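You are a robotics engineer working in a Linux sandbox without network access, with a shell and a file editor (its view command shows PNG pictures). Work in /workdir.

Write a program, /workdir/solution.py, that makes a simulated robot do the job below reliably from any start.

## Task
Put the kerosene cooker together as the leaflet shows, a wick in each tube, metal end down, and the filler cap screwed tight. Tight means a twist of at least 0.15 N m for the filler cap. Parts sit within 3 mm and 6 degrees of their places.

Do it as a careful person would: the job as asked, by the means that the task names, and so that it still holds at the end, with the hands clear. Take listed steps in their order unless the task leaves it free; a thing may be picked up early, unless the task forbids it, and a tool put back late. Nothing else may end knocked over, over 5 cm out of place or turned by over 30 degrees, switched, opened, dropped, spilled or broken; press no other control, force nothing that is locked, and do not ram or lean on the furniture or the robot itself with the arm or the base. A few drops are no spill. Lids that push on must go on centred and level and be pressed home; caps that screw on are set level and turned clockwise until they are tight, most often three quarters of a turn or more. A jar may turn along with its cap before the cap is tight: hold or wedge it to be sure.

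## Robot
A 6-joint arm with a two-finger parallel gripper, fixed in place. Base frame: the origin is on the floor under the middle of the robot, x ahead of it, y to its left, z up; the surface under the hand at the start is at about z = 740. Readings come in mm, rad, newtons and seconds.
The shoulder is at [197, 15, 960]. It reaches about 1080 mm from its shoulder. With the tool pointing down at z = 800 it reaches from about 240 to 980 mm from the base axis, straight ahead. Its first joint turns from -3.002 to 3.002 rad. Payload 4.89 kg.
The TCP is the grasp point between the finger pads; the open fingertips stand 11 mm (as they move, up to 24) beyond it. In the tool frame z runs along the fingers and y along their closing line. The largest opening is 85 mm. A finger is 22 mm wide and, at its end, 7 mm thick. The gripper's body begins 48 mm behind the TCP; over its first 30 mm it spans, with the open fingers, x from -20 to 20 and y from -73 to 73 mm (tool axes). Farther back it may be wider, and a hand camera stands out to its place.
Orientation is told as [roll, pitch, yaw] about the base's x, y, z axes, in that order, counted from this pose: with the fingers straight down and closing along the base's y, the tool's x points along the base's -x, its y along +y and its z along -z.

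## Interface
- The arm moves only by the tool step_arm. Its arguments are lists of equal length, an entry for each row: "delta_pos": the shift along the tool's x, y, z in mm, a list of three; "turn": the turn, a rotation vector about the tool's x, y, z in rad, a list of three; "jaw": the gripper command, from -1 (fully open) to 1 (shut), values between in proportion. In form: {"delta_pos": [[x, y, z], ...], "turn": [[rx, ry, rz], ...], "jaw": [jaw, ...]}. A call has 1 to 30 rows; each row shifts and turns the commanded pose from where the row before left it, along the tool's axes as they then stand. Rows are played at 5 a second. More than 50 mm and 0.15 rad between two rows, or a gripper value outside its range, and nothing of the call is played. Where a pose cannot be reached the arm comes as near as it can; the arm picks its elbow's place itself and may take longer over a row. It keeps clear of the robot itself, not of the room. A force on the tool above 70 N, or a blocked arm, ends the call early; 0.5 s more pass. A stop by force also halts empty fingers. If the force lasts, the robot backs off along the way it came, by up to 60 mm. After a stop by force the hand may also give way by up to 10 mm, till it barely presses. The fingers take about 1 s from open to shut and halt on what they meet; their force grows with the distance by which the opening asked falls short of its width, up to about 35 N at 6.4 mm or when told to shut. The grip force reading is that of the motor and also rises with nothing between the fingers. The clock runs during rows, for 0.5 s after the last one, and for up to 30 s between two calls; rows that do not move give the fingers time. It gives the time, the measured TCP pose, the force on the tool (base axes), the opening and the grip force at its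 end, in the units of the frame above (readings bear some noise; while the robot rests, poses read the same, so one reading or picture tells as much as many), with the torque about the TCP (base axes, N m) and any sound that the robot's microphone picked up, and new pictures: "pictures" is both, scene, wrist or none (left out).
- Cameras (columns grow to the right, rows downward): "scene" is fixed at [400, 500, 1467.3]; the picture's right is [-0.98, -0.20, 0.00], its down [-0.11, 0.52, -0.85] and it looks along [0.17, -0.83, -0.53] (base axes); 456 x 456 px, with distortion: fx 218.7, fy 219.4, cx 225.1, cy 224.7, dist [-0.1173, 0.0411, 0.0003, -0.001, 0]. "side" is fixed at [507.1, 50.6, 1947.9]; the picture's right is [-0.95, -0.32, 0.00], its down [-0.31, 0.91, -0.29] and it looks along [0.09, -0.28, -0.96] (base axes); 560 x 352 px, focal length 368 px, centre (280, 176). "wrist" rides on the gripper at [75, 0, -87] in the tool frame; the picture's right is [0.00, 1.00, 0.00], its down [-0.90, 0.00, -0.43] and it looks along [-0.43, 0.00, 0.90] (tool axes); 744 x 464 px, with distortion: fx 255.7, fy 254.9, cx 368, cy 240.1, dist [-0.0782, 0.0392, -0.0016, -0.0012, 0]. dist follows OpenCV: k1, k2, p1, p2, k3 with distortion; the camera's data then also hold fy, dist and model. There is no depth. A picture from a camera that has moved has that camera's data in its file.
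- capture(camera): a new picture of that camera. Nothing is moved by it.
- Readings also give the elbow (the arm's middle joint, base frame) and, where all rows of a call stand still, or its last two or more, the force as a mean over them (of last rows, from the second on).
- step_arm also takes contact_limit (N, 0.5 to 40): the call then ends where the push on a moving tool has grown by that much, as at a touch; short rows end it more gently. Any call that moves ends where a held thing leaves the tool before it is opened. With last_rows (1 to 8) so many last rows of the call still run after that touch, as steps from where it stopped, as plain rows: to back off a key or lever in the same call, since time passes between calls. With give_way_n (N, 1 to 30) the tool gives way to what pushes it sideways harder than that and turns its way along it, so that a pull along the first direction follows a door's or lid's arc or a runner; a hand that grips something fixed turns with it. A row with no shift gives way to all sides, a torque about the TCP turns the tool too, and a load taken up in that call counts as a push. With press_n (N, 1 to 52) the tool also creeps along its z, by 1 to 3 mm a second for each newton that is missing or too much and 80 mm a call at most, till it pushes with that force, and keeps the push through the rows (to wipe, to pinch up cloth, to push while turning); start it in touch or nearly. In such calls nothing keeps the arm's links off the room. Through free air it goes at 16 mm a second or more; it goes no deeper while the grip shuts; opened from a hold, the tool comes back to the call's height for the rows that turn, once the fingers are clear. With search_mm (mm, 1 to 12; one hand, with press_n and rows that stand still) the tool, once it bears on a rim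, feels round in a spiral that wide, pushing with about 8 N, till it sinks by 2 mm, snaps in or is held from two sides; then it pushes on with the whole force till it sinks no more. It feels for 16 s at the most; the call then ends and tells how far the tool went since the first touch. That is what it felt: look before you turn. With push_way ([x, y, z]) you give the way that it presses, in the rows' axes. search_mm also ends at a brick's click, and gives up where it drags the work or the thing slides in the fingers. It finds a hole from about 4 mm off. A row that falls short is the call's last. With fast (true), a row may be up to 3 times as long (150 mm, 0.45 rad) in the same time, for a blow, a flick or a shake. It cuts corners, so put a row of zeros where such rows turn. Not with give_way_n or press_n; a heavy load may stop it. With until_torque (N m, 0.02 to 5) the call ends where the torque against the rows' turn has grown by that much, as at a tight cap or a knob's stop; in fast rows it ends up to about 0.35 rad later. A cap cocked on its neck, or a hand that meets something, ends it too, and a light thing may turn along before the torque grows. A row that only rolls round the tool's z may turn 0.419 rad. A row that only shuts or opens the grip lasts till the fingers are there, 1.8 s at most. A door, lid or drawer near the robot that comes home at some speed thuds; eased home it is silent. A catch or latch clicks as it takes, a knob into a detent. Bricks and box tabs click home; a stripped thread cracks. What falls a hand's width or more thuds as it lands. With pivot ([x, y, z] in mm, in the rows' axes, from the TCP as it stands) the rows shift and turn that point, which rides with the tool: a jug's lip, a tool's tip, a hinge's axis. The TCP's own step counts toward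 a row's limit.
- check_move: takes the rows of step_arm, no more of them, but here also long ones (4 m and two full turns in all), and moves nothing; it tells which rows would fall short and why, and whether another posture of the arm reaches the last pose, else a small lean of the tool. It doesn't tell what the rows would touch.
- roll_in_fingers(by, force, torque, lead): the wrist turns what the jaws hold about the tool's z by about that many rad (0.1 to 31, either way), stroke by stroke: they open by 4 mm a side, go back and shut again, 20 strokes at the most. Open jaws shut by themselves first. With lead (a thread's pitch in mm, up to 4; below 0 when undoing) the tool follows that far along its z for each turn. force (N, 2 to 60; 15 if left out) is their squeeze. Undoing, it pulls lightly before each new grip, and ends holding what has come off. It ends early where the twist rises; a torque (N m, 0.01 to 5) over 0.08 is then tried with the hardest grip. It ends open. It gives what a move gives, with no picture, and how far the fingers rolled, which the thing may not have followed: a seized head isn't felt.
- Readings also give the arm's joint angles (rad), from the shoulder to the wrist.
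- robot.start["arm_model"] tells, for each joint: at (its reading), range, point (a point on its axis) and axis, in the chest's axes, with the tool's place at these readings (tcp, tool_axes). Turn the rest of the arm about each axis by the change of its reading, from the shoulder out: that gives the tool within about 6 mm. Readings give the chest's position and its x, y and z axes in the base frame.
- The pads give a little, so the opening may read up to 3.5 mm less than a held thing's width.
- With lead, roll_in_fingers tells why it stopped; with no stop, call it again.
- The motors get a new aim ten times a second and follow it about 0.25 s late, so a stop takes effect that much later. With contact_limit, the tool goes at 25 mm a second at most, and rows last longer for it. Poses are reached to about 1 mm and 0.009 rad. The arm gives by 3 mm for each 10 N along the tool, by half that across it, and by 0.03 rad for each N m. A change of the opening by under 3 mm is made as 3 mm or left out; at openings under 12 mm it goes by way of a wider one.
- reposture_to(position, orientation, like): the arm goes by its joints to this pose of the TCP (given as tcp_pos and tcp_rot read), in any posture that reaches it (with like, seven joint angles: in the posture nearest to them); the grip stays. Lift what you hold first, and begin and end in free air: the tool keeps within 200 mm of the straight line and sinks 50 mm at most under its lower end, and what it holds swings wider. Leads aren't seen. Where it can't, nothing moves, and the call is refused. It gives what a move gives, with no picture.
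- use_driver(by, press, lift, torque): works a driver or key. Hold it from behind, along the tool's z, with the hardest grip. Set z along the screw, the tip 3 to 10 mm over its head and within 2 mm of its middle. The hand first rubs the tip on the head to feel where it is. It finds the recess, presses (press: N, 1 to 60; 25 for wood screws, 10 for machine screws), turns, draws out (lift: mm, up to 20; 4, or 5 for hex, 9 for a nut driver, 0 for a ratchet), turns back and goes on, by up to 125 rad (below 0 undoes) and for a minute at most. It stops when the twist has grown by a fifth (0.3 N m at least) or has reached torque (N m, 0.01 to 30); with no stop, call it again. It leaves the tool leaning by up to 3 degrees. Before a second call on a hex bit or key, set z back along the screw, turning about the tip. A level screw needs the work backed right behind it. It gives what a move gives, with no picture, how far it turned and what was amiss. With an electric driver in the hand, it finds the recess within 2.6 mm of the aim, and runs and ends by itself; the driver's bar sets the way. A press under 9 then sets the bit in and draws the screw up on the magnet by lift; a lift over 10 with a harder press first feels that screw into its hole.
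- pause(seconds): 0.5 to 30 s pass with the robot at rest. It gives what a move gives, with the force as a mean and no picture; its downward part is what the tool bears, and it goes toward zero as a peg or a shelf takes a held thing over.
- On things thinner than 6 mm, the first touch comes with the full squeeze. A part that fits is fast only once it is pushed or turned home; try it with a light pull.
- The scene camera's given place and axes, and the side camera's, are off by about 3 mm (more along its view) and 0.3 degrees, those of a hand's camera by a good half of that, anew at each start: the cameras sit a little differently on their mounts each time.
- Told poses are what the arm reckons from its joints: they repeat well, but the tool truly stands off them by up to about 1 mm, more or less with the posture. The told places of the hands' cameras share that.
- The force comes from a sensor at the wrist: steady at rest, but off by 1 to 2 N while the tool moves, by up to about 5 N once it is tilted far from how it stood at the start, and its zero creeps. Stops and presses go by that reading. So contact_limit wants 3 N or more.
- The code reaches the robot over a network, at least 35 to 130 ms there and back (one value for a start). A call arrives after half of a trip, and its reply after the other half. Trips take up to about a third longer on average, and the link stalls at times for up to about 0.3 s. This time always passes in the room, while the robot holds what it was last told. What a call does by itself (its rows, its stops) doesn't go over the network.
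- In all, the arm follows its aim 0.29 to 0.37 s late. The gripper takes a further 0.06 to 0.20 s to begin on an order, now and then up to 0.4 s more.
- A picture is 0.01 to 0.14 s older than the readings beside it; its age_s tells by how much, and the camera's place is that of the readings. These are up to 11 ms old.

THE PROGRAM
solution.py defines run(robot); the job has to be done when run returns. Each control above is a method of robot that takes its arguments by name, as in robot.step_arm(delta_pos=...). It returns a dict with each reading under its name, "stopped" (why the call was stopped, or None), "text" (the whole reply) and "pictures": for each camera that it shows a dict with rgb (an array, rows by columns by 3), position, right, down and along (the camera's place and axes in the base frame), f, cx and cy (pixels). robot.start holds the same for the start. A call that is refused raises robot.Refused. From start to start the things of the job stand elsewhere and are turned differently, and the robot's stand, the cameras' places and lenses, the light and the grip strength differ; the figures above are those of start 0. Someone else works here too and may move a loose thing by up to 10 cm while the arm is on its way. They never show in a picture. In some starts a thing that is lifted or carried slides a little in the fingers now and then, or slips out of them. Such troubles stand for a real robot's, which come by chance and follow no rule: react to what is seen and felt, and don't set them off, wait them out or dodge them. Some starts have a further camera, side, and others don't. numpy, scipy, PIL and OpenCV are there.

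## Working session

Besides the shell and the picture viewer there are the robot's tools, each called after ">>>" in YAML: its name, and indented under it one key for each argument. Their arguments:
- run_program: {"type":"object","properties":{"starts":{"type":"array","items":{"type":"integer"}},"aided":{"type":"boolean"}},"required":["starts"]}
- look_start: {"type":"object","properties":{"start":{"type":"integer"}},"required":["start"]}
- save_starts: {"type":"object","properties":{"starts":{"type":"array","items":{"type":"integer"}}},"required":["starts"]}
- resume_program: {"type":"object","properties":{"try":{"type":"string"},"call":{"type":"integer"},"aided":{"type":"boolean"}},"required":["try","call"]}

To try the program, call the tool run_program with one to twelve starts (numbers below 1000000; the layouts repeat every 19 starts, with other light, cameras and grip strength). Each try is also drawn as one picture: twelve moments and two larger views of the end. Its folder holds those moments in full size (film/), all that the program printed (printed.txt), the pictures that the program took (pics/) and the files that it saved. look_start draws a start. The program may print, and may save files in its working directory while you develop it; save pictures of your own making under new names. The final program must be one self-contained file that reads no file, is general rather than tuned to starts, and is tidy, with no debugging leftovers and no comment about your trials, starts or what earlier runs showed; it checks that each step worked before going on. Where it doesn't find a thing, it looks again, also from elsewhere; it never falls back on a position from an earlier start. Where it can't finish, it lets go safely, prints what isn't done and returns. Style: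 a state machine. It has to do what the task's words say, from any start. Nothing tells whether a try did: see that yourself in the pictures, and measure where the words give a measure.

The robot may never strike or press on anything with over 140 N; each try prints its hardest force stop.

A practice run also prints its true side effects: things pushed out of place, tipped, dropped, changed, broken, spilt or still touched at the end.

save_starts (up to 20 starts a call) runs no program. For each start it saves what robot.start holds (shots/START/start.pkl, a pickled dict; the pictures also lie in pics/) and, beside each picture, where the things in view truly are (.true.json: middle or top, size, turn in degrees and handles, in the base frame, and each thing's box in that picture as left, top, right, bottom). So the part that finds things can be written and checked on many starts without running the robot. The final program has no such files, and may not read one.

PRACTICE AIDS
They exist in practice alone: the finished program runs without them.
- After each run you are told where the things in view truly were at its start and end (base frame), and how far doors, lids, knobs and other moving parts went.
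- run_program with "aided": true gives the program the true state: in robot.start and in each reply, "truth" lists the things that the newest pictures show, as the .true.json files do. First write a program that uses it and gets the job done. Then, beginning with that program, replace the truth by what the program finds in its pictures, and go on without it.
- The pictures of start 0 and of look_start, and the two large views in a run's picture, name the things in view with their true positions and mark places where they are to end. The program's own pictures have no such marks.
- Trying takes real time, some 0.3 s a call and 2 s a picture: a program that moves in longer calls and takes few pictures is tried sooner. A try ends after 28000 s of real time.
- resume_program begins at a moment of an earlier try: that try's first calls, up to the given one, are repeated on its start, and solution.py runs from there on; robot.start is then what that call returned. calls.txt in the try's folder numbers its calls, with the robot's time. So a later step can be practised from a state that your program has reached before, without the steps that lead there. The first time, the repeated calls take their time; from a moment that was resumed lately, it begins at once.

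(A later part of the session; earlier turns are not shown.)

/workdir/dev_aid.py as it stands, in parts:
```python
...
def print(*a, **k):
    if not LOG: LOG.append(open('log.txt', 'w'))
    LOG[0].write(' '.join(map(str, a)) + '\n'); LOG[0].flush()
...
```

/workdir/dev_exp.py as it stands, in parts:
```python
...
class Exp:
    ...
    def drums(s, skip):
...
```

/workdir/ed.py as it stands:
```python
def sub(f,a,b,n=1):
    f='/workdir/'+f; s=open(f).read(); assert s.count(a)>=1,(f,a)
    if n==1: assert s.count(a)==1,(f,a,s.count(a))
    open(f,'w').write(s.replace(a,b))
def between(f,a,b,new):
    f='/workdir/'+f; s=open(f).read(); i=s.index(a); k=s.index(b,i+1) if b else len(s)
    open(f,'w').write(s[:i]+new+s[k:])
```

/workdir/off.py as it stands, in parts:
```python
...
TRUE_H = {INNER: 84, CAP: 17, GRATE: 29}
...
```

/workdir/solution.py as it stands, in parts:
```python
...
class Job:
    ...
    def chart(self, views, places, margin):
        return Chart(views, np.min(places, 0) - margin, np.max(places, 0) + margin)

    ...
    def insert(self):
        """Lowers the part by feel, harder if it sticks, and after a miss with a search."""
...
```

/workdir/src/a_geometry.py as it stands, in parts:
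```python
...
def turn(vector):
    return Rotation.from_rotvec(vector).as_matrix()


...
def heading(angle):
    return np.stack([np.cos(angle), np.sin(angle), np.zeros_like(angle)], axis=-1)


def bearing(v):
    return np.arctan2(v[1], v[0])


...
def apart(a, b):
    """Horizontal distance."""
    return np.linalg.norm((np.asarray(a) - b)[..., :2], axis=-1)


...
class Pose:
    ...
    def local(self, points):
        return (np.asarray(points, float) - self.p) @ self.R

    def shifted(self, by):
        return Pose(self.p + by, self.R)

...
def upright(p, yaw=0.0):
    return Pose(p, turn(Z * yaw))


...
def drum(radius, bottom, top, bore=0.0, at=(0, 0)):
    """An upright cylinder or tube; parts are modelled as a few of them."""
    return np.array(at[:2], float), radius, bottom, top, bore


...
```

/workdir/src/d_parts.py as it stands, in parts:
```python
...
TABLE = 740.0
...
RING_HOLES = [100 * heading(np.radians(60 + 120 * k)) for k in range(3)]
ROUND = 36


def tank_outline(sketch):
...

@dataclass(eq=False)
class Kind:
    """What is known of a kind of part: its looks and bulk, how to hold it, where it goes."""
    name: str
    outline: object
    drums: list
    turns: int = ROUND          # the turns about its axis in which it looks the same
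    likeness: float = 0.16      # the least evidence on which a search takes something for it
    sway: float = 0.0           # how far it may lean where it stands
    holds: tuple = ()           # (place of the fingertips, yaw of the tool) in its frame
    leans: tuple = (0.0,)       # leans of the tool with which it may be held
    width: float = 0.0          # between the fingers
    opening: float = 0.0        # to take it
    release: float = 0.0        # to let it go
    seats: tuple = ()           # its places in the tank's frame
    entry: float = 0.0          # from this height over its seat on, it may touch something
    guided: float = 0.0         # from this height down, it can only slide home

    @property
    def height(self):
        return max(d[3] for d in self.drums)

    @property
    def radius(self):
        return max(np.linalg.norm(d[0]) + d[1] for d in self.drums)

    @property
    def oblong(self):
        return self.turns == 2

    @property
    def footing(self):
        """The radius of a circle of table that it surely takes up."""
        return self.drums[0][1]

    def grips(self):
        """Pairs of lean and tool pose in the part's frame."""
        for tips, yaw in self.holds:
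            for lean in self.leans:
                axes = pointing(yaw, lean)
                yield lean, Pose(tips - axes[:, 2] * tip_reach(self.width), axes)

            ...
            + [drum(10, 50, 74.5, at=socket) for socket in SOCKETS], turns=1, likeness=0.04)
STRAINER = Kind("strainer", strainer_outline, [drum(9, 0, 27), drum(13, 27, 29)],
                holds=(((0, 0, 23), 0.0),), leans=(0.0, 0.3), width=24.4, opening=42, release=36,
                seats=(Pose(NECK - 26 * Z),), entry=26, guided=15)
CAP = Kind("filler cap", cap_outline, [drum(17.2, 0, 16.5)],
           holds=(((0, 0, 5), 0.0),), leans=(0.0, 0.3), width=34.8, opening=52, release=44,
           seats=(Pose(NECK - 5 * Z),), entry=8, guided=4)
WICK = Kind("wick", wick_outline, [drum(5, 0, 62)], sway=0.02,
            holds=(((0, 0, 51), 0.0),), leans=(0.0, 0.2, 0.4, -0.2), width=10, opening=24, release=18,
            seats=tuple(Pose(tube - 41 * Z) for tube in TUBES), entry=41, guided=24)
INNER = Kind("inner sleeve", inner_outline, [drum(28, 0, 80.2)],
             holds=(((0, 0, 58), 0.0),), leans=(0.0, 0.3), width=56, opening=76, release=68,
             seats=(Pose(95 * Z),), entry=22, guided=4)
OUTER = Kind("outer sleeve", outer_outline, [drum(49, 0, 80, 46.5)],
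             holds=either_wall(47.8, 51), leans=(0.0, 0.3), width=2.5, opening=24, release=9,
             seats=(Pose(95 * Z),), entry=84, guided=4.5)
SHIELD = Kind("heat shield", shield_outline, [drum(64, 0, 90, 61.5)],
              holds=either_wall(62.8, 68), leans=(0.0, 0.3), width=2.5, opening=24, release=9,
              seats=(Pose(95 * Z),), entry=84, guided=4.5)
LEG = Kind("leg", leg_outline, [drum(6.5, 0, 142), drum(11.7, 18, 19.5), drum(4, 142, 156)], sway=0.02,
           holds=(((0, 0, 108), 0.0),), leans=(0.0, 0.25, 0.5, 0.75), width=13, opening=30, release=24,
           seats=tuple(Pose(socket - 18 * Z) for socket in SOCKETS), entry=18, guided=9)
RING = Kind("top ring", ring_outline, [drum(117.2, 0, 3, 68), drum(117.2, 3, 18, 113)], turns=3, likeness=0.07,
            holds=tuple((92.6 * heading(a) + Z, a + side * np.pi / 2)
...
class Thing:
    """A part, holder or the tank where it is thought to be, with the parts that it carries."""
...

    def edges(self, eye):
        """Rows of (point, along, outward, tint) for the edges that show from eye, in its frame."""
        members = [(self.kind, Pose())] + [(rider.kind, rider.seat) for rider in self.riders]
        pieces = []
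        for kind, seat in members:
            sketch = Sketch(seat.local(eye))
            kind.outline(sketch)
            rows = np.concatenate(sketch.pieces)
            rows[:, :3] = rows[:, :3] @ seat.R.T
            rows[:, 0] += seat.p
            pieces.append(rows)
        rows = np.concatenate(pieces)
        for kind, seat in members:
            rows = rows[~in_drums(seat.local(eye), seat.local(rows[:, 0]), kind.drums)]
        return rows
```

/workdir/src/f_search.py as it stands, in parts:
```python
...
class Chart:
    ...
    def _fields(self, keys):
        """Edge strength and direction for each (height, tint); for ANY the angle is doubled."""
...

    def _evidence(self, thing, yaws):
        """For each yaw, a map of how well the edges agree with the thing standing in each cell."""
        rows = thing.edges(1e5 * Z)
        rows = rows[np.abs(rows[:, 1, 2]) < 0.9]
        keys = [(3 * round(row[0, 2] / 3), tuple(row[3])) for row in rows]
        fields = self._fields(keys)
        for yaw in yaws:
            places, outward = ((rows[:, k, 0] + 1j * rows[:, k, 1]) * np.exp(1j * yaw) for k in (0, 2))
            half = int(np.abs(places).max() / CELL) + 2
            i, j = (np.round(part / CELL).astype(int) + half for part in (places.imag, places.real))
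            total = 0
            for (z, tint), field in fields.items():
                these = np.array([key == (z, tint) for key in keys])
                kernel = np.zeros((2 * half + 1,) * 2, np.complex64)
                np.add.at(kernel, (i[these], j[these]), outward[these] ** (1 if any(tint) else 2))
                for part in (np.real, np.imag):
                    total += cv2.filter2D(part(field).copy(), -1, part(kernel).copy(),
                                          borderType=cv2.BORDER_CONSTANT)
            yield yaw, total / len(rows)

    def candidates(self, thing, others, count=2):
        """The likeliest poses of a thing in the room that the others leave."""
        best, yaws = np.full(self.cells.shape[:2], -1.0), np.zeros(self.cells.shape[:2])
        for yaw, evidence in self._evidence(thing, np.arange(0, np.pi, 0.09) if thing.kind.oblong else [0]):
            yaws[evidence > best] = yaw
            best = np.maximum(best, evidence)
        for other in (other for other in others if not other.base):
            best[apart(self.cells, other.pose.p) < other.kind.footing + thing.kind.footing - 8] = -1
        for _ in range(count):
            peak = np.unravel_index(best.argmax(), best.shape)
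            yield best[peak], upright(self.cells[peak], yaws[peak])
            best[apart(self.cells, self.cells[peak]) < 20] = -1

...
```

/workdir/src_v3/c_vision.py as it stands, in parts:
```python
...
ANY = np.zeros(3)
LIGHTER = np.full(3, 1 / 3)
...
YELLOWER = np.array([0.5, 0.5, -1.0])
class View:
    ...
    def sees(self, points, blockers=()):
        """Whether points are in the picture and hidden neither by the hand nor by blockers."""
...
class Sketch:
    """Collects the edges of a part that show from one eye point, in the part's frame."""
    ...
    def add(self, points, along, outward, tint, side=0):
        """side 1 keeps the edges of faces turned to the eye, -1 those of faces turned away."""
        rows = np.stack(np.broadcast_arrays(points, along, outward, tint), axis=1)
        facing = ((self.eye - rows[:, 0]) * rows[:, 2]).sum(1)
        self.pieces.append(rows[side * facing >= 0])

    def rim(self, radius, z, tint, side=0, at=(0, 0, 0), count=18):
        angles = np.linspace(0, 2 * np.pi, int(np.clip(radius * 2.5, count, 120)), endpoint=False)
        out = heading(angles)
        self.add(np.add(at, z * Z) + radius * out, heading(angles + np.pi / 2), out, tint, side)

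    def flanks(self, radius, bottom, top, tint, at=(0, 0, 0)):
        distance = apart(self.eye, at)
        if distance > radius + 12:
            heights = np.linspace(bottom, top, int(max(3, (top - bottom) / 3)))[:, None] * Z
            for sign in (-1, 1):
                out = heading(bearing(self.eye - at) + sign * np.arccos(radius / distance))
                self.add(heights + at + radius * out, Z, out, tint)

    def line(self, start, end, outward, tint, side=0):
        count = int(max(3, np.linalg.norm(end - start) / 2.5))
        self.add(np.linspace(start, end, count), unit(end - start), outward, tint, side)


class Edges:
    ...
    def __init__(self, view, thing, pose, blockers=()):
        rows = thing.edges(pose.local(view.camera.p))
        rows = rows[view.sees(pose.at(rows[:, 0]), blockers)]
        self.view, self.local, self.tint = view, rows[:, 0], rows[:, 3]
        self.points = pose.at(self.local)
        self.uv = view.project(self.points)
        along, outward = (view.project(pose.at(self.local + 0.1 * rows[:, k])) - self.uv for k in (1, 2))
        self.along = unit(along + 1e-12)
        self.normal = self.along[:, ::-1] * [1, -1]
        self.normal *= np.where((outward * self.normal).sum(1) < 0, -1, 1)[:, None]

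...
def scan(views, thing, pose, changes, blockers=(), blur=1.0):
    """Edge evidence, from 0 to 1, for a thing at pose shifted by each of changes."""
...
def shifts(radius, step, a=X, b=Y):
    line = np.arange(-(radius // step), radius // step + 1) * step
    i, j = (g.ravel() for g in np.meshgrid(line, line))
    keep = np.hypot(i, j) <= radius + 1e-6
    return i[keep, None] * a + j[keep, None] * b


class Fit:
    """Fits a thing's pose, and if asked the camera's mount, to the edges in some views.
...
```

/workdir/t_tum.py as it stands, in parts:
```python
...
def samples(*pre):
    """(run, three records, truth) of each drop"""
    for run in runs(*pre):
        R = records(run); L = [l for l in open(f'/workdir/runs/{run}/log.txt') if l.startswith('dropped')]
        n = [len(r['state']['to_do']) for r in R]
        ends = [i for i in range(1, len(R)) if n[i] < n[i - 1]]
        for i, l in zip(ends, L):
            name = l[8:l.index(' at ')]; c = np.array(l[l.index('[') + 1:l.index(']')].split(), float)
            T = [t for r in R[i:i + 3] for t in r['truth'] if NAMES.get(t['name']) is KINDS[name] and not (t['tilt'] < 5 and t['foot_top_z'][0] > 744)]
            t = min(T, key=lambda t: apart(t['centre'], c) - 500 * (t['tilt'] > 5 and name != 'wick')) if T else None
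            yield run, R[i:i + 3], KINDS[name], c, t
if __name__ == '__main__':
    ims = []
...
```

View /tmp/a.png

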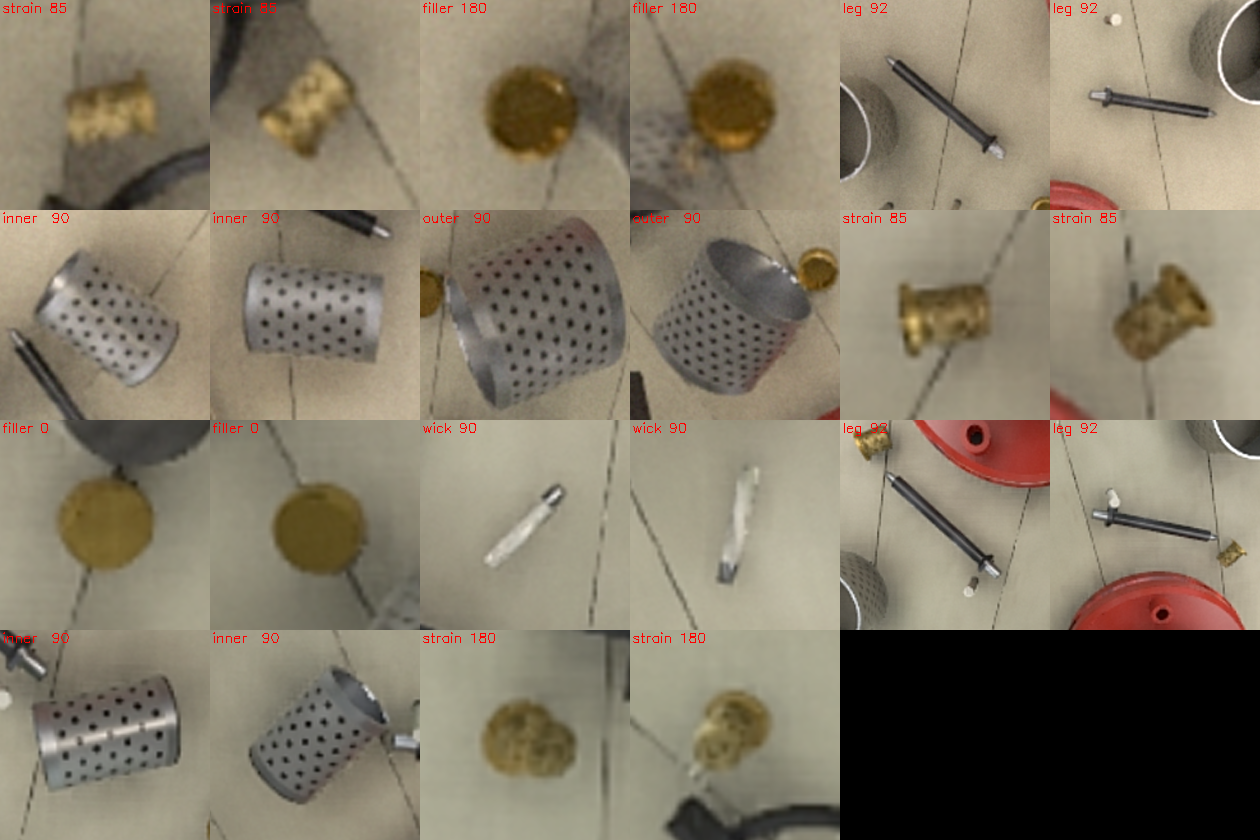

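```bash
cd /workdir && cp -r src src_v4 && cat > /tmp/p.py <<'E'
import sys; sys.path.insert(0,'/workdir')
from ed import *
f='src/c_vision.py'
sub(f, '''    def line(self, start, end, outward, tint, side=0):''', '''    def cylinder(self, radius, bottom, top, tint):
        """The silhouette of a cylinder about the axis, from whatever side."""
        self.flanks(radius, bottom + 1, top - 1, tint)
        angles = np.linspace(0, 2 * np.pi, int(np.clip(radius * 2.5, 18, 120)), endpoint=False)
        out = heading(angles)
        for z, end in ((bottom, -Z), (top, Z)):
            sight = self.eye - z * Z - radius * out
            edge = (sight * out).sum(1) * (sight @ end) < 0
            self.add(z * Z + radius * out[edge], heading(angles[edge] + np.pi / 2), out[edge] + end, tint)

    def line(self, start, end, outward, tint, side=0):''')
sub(f, "rows = thing.edges(pose.local(view.camera.p))", "rows = thing.edges(pose, view.camera.p)")
sub('src/a_geometry.py', '''    @property
    def tilt(self):
        return np.arccos(np.clip(self.R[2, 2], -1, 1))
''', '''    @property
    def tilt(self):
        return np.arccos(np.clip(self.R[2, 2], -1, 1))

    @property
    def tumbled(self):
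        return self.tilt > 0.6
''')
f='src/d_parts.py'
sub(f, '''@dataclass(eq=False)
class Kind:''', '''def silhouette(*cylinders, mouth=0.0):
    """The outline of a part that lies on its side or head; mouth is the bore of an open underside."""
    def outline(sketch):
        for cylinder in cylinders:
            sketch.cylinder(*cylinder)
        if mouth and sketch.eye[2] < -0.3 * apart(sketch.eye, Z):
            sketch.rim(mouth, 0, LIGHTER)
    return outline


@dataclass(eq=False)
class Kind:''')
sub(f, "    holds: tuple = () ", "    tumbles: tuple = ()         # the tilts at which it can come to rest after a fall\n    tumbled_outline: object = None\n    holds: tuple = () ")
between(f, "    @property\n    def footing(self):", "    def grips(self):", '''    def resting(self, tilt, place, yaw):
        """Its pose on the table with its middle over a place and its axis tilted toward a bearing."""
        R = turn(Z * yaw) @ turn(Y * tilt)
        p = place - self.height / 2 * R[:, 2]
        return Pose([*p[:2], TABLE - (self.points() @ R[2]).min()], R)

''')
sub(f, "STRAINER = Kind(\"strainer\", strainer_outline, [drum(9, 0, 27), drum(13, 27, 29)],\n", """STRAINER = Kind("strainer", strainer_outline, [drum(9, 0, 27), drum(13, 27, 29)], tumbles=(1.48, np.pi),
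                tumbled_outline=silhouette((9.7, 0, 27, -YELLOWER), (12.9, 26.5, 29, -YELLOWER)),
""")
sub(f, "CAP = Kind(\"filler cap\", cap_outline, [drum(17.2, 0, 16.5)],\n", """CAP = Kind("filler cap", cap_outline, [drum(17.2, 0, 16.5)], tumbles=(SIDE, np.pi),
           tumbled_outline=silhouette((17.1, 0, 16.8, -YELLOWER), mouth=14.2),
""")
sub(f, "[drum(5, 0, 62)], sway=0.02,\n", """[drum(5, 0, 62)], sway=0.02, tumbles=(SIDE,),
            tumbled_outline=silhouette((4.8, 0, 12.5, X), (4.9, 12.5, 62, -Z)),
""")
sub(f, "[drum(28, 0, 80.2)],\n", """[drum(28, 0, 80.2)], tumbles=(SIDE, np.pi),
             tumbled_outline=silhouette((28, 0, 80.2, YELLOWER), mouth=25.8),
""")
sub(f, "[drum(49, 0, 80, 46.5)],\n", """[drum(49, 0, 80, 46.5)], tumbles=(SIDE,),
             tumbled_outline=silhouette((49, 0, 80, YELLOWER)),
""")
sub(f, "[drum(64, 0, 90, 61.5)],\n", """[drum(64, 0, 90, 61.5)], tumbles=(SIDE,),
              tumbled_outline=silhouette((64, 0, 90, YELLOWER)),
""")
sub(f, "drum(4, 142, 156)], sway=0.02,\n", """drum(4, 142, 156)], sway=0.02,
           tumbles=(1.61,), tumbled_outline=silhouette((6.5, 0, 18, ANY), (11.8, 18, 21, LIGHTER),
                                                       (6.5, 21, 142, LIGHTER), (4, 142, 150, ANY)),
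""")
sub(f, "ROUND = 36\n", "ROUND = 36\nSIDE = np.pi / 2\n")
between(f, "    def edges(self, eye):", "            rows = np.concatenate(sketch.pieces)", '''    @property
    def middle(self):
        return self.pose.at(self.kind.height / 2 * Z)

    def edges(self, pose, eye):
        """Rows of (point, along, outward, tint), in its own frame, of the edges that show at a pose."""
        members = [(self.kind, Pose())] + [(rider.kind, rider.seat) for rider in self.riders]
        eye, pieces = pose.local(eye), []
        for kind, seat in members:
            sketch = Sketch(seat.local(eye))
            (pose.tumbled and kind.tumbled_outline or kind.outline)(sketch)
''')
f='src/f_search.py'
between(f, "    def _evidence(self, thing, yaws):", "            half = int(", '''    def _evidence(self, thing, tilt, yaws):
        """For each yaw, a map of how well the edges agree with the thing resting in each cell."""
        rest = thing.kind.resting(tilt, np.zeros(3), 0.0).shifted(-TABLE * Z)
        rows = thing.edges(rest, 1e5 * Z)
        rows[:, :3] = rows[:, :3] @ rest.R.T
        rows[:, 0] += rest.p
        rows = rows[np.abs(rows[:, 1, 2]) < 0.7]
        points, along, out = (rows[:, k, 0] + 1j * rows[:, k, 1] for k in range(3))
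        normals = 1j * along / np.abs(along) * np.sign((out / along).imag)
        keys = [(3 * round(row[0, 2] / 3), tuple(row[3])) for row in rows]
        fields = self._fields(keys)
        for yaw in yaws:
            places, outward = points * np.exp(1j * yaw), normals * np.exp(1j * yaw)
''')
between(f, "    def candidates(self, thing, others, count=2):", None, '''    def candidates(self, thing, tilt, others, count=2):
        """The likeliest poses of a thing in the room that the others leave."""
        kind, yaws = thing.kind, [0.0]
        if kind.oblong or 0 < tilt < np.pi:
            yaws = np.arange(0, np.pi * (1 if kind.oblong else 2), 0.09 if kind.oblong else 9 / max(kind.height, 36))
        best, best_yaw = np.full(self.cells.shape[:2], -1.0), np.zeros(self.cells.shape[:2])
        for yaw, evidence in self._evidence(thing, tilt, yaws):
            best_yaw[evidence > best] = yaw
            best = np.maximum(best, evidence)
        footing = min(kind.drums[0][1], kind.height / 2) if tilt else kind.drums[0][1]
        for other in others:
            for at, radius, bottom, _, _ in other.kind.drums:
                if bottom == 0:
                    best[apart(self.cells, other.pose.at([*at, 0])) < radius + max(footing - 8, 0)] = -1
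        for _ in range(count):
            peak = np.unravel_index(best.argmax(), best.shape)
            yield best[peak], kind.resting(tilt, self.cells[peak], best_yaw[peak])
            best[apart(self.cells, self.cells[peak]) < 20] = -1

    def find(self, thing, others, tilts=(0.0,)):
        """The thing's pose, or None if nothing on the patch looks enough like it."""
        fits = [(evidence, self._refine(thing, pose, others))
                for tilt in tilts for evidence, pose in self.candidates(thing, tilt, others)]
        self.fits = fits
        evidence, fit = max(fits, key=lambda pair: pair[0] * pair[1].quality)
        return fit.pose if evidence * fit.quality > thing.kind.likeness else None

    def _refine(self, thing, pose, others):
        kind = thing.kind
        middle = pose.at(kind.height / 2 * Z)
        views = sorted(self.views, key=lambda v: apart(v.camera.p, middle) + 400 * ~v.sees(middle))[:4]
        if kind.turns < ROUND and not kind.oblong:
            poses = [upright(pose.p, yaw) for yaw in np.arange(0, 2 * np.pi / kind.turns, 0.05)]
            pose = max(poses, key=lambda p: scan(views[:3], thing, p, shifts(2, 2)).max())
        return fit_on_table(views, thing, pose, others, shifts(5, 1))


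def fit_on_table(views, thing, pose, others, changes, sway=0.0):
    """Fits a thing that rests near a pose, shifted by one of changes and perhaps turned a little."""
    kind = thing.kind
    pose = pose.shifted(changes[scan(views, thing, pose, changes, others).argmax()])
    turns = kind.turns < ROUND or abs(pose.R[2, 2]) < 0.5
    about = Pose(pose.at(kind.height / 2 * Z)) if pose.tumbled else pose
    return Fit(views, thing, pose, (3, 3, 0, sway, sway, 0.05 * turns), others, (3, 2, 1.5), about)
''')
E
python3 /tmp/p.py && ./build.sh dev.py && grep -n "footing" solution.py && cat > t_tum2.py <<'E'
from t_tum import *
from multiprocessing import Pool
import time
def one(a):
    run, R, kind, c, t = a
    j, _ = at(R[0]); views = [at(r)[1] for r in R]; thing = Thing(kind); t0 = time.process_time()
    if t is None: return f'{run} {kind.name} none'
    ch = j.chart(views, [c], 220); ch.find(thing, j.bench.things, (0.0,) + kind.tumbles)
    out = f"{run[-2:]} {kind.name[:6]:6s} {t['tilt']:3d} z{t['centre'][2]-740:3.0f} |"
    L = sorted(ch.fits, key=lambda p: -p[0] * p[1].quality)
    for e, f in L[:4]:
        d = apart(f.pose.at(TRUE_H.get(kind, kind.height) / 2 * Z), np.array(t['centre']))
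        out += f" {np.degrees(f.pose.tilt):3.0f} e{e:.2f} q{f.quality:.2f} d{d:3.0f} |"
    return out + ' %.0fs' % (time.process_time() - t0)
if __name__ == '__main__':
    S = [s for s in samples('016') if not sys.argv[1:] or s[2].name[:3] in sys.argv[1:]]
    S.sort(key=lambda s: s[2].name)
    print('\n'.join(Pool(2).map(one, S)))
E
python3 t_tum2.py
```

```text
1039:        footing = min(kind.drums[0][1], kind.height / 2) if tilt else kind.drums[0][1]
1043:                    best[apart(self.cells, other.pose.at([*at, 0])) < radius + max(footing - 8, 0)] = -1Traceback (most recent call last):
  File "/workdir/t_tum2.py", line 18, in <module>
    print('\n'.join(Pool(2).map(one, S)))
                    ~~~~~~~~~~~^^^^^^^^
    return self._map_async(func, iterable, mapstar, chunksize).get()
           ~~~~~~~~~~~~~~~~~~~~~~~~~~~~~~~~~~~~~~~~~~~~~~~~~~~~~~~^^
    raise self._value
    put(task)
    ~~~^^^^^^
    self._send_bytes(_ForkingPickler.dumps(obj))
                     ~~~~~~~~~~~~~~~~~~~~~^^^^^
    cls(buf, protocol).dump(obj)
    ~~~~~~~~~~~~~~~~~~~~~~~^^^^^
AttributeError: Can't get local object 'silhouette.<locals>.outline'
```

```bash
cd /workdir; ls; wc -l src/*; cat build.sh
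```

```text
build.sh
build_v.sh
crop.py
dev.py
dev_aid.py
dev_aid_v1.py
dev_drop.py
dev_exp.py
dev_ring.py
ed.py
ex1.py
kin.py
layouts.pkl
layouts.py
leaf.py
lg.sh
lib0.py
lib1.py
m_rest.py
m_tank.py
meas.py
mont.py
off.py
pics
rec.py
runs
rv.py
shots
slides.py
solution.py
src
src_v1
src_v2
src_v3
src_v4
start0
survey.py
survey.txt
t_all.sh
t_chk.py
t_find.py
t_fing.py
t_hold.py
t_mem.py
t_plan.py
t_plan2.py
t_plan3.py
t_rim2.py
t_rims.py
t_sl.py
t_slide.py
t_slide2.py
t_sum.py
t_tum.py
t_tum2.py
t_v.py
v_tmp.py
vis.py
  140 src/a_geometry.py
  159 src/b_arm.py
  215 src/c_vision.py
  265 src/d_parts.py
  177 src/e_bench.py
  117 src/f_search.py
  525 src/g_job.py
 1598 total
#!/bin/bash
cd /workdir; cat src/[a-z]_*.py "$@" > solution.py; python3 -c "import solution"
```

```bash
cd /workdir; cat src/a_geometry.py src/b_arm.py
```

```text
"""Assembles the kerosene cooker in the leaflet's order, by wrist camera and touch.

Lengths are in mm, angles in rad, forces in N. A part's frame has its origin in
the middle of its underside and z along its axis; the tank's x points at its neck.
"""
from dataclasses import dataclass
from itertools import product

import cv2
import numpy as np
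from scipy.spatial.transform import Rotation

# ---------------------------------------------------------------- geometry

X, Y, Z = np.eye(3)
TOOL_DOWN = np.diag([-1.0, 1.0, -1.0])


def turn(vector):
    return Rotation.from_rotvec(vector).as_matrix()


def turn_vector(matrix):
    return Rotation.from_matrix(matrix).as_rotvec()


def unit(v):
    return v / np.linalg.norm(v, axis=-1, keepdims=True)


def heading(angle):
    return np.stack([np.cos(angle), np.sin(angle), np.zeros_like(angle)], axis=-1)


def bearing(v):
    return np.arctan2(v[1], v[0])


def wrap(angle, period=2 * np.pi):
    return (angle + period / 2) % period - period / 2


def apart(a, b):
    """Horizontal distance."""
    return np.linalg.norm((np.asarray(a) - b)[..., :2], axis=-1)


def swing(a, b):
    """The shortest rotation that takes direction a to direction b."""
    axis = np.cross(a, b)
    size = np.linalg.norm(axis)
    return turn(axis / size * np.arctan2(size, a @ b)) if size > 1e-9 else np.eye(3)


class Pose:
    def __init__(self, p=(0, 0, 0), R=None):
        self.p = np.array(p, float)
        self.R = np.eye(3) if R is None else R

    def __mul__(self, other):
        return Pose(self.at(other.p), self.R @ other.R)

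    def inv(self):
        return Pose(-self.R.T @ self.p, self.R.T)

    def at(self, points):
        return np.asarray(points, float) @ self.R.T + self.p

    def local(self, points):
        return (np.asarray(points, float) - self.p) @ self.R

    def shifted(self, by):
        return Pose(self.p + by, self.R)

    @property
    def yaw(self):
        return bearing(self.R[:, 0])

    @property
    def tilt(self):
        return np.arccos(np.clip(self.R[2, 2], -1, 1))

    @property
    def tumbled(self):
        return self.tilt > 0.6


def upright(p, yaw=0.0):
    return Pose(p, turn(Z * yaw))


def pointing(yaw, lean=0.0):
    """Tool axes with the camera behind and the fingers leaning toward the bearing yaw."""
    return turn(Z * yaw) @ turn(-Y * lean) @ TOOL_DOWN


def in_boxes(eye, points, boxes):
    """Whether the sight line from eye to each point passes through one of the boxes."""
    ray = points - eye
    ray = np.where(np.abs(ray) < 1e-9, 1e-9, ray)
    hit = np.zeros(points.shape[:-1], bool)
    for low, high in boxes:
        a, b = (low - eye) / ray, (high - eye) / ray
        near, far = np.minimum(a, b).max(-1), np.maximum(a, b).min(-1)
        hit |= (near < far) & (near < 1) & (far > 0)
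    return hit


def drum(radius, bottom, top, bore=0.0, at=(0, 0)):
    """An upright cylinder or tube; parts are modelled as a few of them."""
    return np.array(at[:2], float), radius, bottom, top, bore


def in_drums(eye, points, drums):
    """Whether the sight line from eye to each point passes through one of the drums."""
    ray = points - eye
    rise = np.where(np.abs(ray[..., 2]) < 1e-9, 1e-9, ray[..., 2])
    run = (ray[..., :2] ** 2).sum(-1) + 1e-9
    hit = np.zeros(points.shape[:-1], bool)
    for at, radius, bottom, top, bore in drums:
        a, b = (bottom + 0.4 - eye[2]) / rise, (top - 0.4 - eye[2]) / rise
        first, last = np.maximum(np.minimum(a, b), 0), np.minimum(np.maximum(a, b), 1)
        nearest = np.clip(ray[..., :2] @ (at - eye[:2]) / run, first, last)
        gaps = [apart(ray[..., :2] * t[..., None], at - eye[:2]) for t in (nearest, first, last)]
        hit |= (first < last) & (gaps[0] < radius - 0.4) & (np.maximum(*gaps[1:]) > bore + 0.4)
    return hit


def from_drums(points, drums):
    """Distance of each point from the nearest of the drums, below zero inside."""
    least = np.full(points.shape[:-1], np.inf)
    for at, radius, bottom, top, bore in drums:
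        out = apart(points[..., :2], at)
        side = np.maximum(out - radius, bore - out) if bore else out - radius
        end = np.maximum(points[..., 2] - top, bottom - points[..., 2])
        least = np.minimum(least, np.where((side > 0) & (end > 0), np.hypot(side, end),
                                           np.maximum(side, end)))
    return least


# ---------------------------------------------------------------- arm and hand

FULL_OPENING = 85.0
CAMERA_IN_TOOL = np.array([75.0, 0.0, -87.0])
POSITION_STEP, ANGLE_STEP = 1.0, 0.009
STILL = (np.zeros(3), np.zeros(3))


def tip_reach(opening):
    """How far the fingertips stand beyond the TCP."""
    return 24.2 - 13.2 * (max(opening - 10, 0) / 75) ** 2.2


def hand_boxes(opening):
    """The fingers, their links and the palm as boxes in the tool frame."""
    half, tip = opening / 2, tip_reach(opening)
    right = [((-11, half, tip - 14), (11, half + 8, tip)),
             ((-11, half, tip - 38), (11, half + 13, tip - 14)),
             ((-15, half, tip - 58), (15, half + 31, tip - 38)),
             ((-20, 0, -85), (20, max(half + 31, 62), tip - 58))]
    left = [((a[0], -b[1], a[2]), (b[0], -a[1], b[2])) for a, b in right]
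    palm = [((-38, -45, -200), (38, 45, -66))]
    return [(np.array(a, float), np.array(b, float)) for a, b in right + left + palm]


def hand_points(opening):
    """Points on the hand and its camera, in the tool frame."""
    camera = (np.array([40.0, -32, -125]), np.array([100.0, 32, -70]))
    clouds = []
    for low, high in hand_boxes(opening) + [camera]:
        axes = [np.linspace(a, b, int((b - a) / 13) + 2) for a, b in zip(low, high)]
        cloud = np.stack(np.meshgrid(*axes), -1).reshape(-1, 3)
        clouds.append(cloud[np.isclose(cloud, low).any(1) | np.isclose(cloud, high).any(1)])
    return np.vstack(clouds)


class Arm:
    """Moves the tool to absolute poses and keeps the newest readings."""

    def __init__(self, robot):
        self.robot = robot
        self._read(robot.start)
        self.aim = self.pose
        self.opening = self.width if self.reply["grasp_force"] < 10 else 0.0
        self._measure_links(robot.start["arm_model"], robot.start["chest position"])

    def _measure_links(self, model, chest):
        joints, across = np.array(model["point"]), np.array(model["axis"][1])
        self.hub = joints[0] + chest
        self.offset = abs((joints[6] - joints[0]) @ across)
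        self.length = sum(np.linalg.norm(np.cross(joints[b] - joints[a], across))
                          for a, b in ((1, 3), (3, 4)))
        self.wrist_link = np.linalg.norm(joints[6] - joints[5]) / np.sqrt(2)
        self.tool_link = np.linalg.norm(np.cross(model["tcp"] - joints[5], model["axis"][5]))
        self.roll_range = model["range"][6][1]

    def _read(self, reply):
        self.reply = reply
        self.pose = Pose(reply["tcp_pos"],
                         Rotation.from_euler("xyz", reply["tcp_rot"]).as_matrix() @ TOOL_DOWN)
        self.width = reply["grip_width"]
        self.force = np.array(reply["ft_force"], float)
        self.torque = np.array(reply["torque"], float)
        self.stopped = reply["stopped"]

    def posture(self, pose):
        """Distance from shoulder to wrist, and angle of the last joint, for a tool pose."""
        along = pose.R[:, 2]
        wrist = pose.p - self.tool_link * along - self.hub
        first = bearing(wrist) - np.arcsin(min(1, self.offset / np.hypot(*wrist[:2])))
        across = heading(first + np.pi / 2)
        link = unit(np.cross(across, along))
        span = wrist + self.wrist_link * link - self.offset * across
        roll = np.arctan2(along @ np.cross(link, pose.R[:, 0]), link @ pose.R[:, 0])
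        return np.linalg.norm(span), roll, [self.hub + span + k * across for k in (-25, 30, 85, 134)]

    def reaches(self, pose, spare=8.0, roll_spare=0.15):
        span, roll, _ = self.posture(pose)
        return 190 < span < self.length - spare and abs(roll) < self.roll_range - roll_spare

    def outward(self, p):
        """The yaw at which the last joint is in the middle of its range, for a place."""
        return bearing(p - self.hub) - np.arcsin(min(1, self.offset / apart(p, self.hub)))

    def play(self, rows, **options):
        """Plays rows of (shift, turn) in tool axes; False if they were stopped."""
        jaw = float(np.clip(1 - 2 * self.opening / FULL_OPENING, -1, 1))
        for first in range(0, len(rows), 30):
            batch = rows[first:first + 30]
            self._read(self.robot.step_arm(delta_pos=[list(map(float, row[0])) for row in batch],
                                           turn=[list(map(float, row[1])) for row in batch],
                                           jaw=[jaw] * len(batch), **options))
            for shift, spin in batch:
                self.aim = self.aim * Pose(shift, turn(spin))
            if self.stopped or "press_n" in options or "give_way_n" in options:
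                self.aim = self.pose
            if self.stopped:
                return False
        return True

    def line(self, start, goal, step=40.0, angle=0.13):
        """Poses along the straight line, rolling the way that the last joint can go."""
        roll = self.posture(start)[1] - self.posture(goal)[1]
        tip = swing(start.R[:, 2], goal.R[:, 2])
        spin = turn_vector((tip @ start.R).T @ goal.R)[2]
        spin -= 2 * np.pi * np.round((spin + roll) / (2 * np.pi))
        tip = turn_vector(tip)
        count = int(max(1, np.ceil(np.linalg.norm(goal.p - start.p) / step),
                        np.ceil(np.hypot(spin, np.linalg.norm(tip)) / angle)))
        return [Pose(start.p + t * (goal.p - start.p), turn(t * tip) @ start.R @ turn(Z * t * spin))
                for t in np.linspace(0, 1, count + 1)[1:]]

    def move(self, *goals, step=40.0, angle=0.13, rest=1, **options):
        poses = [self.aim]
        for goal in goals:
            poses += self.line(poses[-1], goal, step, angle)
        steps = [a.inv() * b for a, b in zip(poses, poses[1:])]
        return self.play([(s.p, turn_vector(s.R)) for s in steps] + [STILL] * rest, **options)

    def settle(self, goal, point=(0, 0, 0)):
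        """Brings a point of the tool to the motors' nearest step to where goal has it."""
        point = np.array(point, float)
        for _ in range(3):
            spin = turn_vector(goal.R @ self.pose.R.T)
            spin = np.round(spin / ANGLE_STEP / 1.3) * ANGLE_STEP
            shift = goal.at(point) - self.pose.p - turn(spin) @ self.pose.R @ point
            shift = np.round(shift / POSITION_STEP / 1.15) * POSITION_STEP
            if not (shift[:2].any() or spin.any() or abs(shift[2]) > 1):
                break
            if np.linalg.norm(shift) > 20 or np.linalg.norm(spin) > 0.1:
                return False
            aim = self.aim
            if not self.play([(aim.R.T @ shift, aim.R.T @ spin), STILL]):
                return False
            self.aim = goal
        return True

    def feel(self, shift, limit=4.0, step=4.0):
        """Moves by a shift in base axes until something pushes back; True if it did."""
        return not self.move(self.aim.shifted(shift), step=step, rest=0, contact_limit=limit)

    def feel_round(self):
        """Presses down and feels in a spiral for the hole that the held part has missed."""
        self.play([STILL] * 3, press_n=8, search_mm=5, push_way=list(self.pose.R.T @ -Z))

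    def grip(self, opening):
        self.opening = opening
        self.play([STILL] * 2)

    def roll(self, **options):
        """Turns what is between the fingers, stroke by stroke; tells by how much."""
        self._read(self.robot.roll_in_fingers(**options))
        self.aim = self.pose
        return abs(self.reply["fingers rolled"])

    def picture(self):
        return self.robot.capture(camera="wrist")["pictures"]["wrist"]
```

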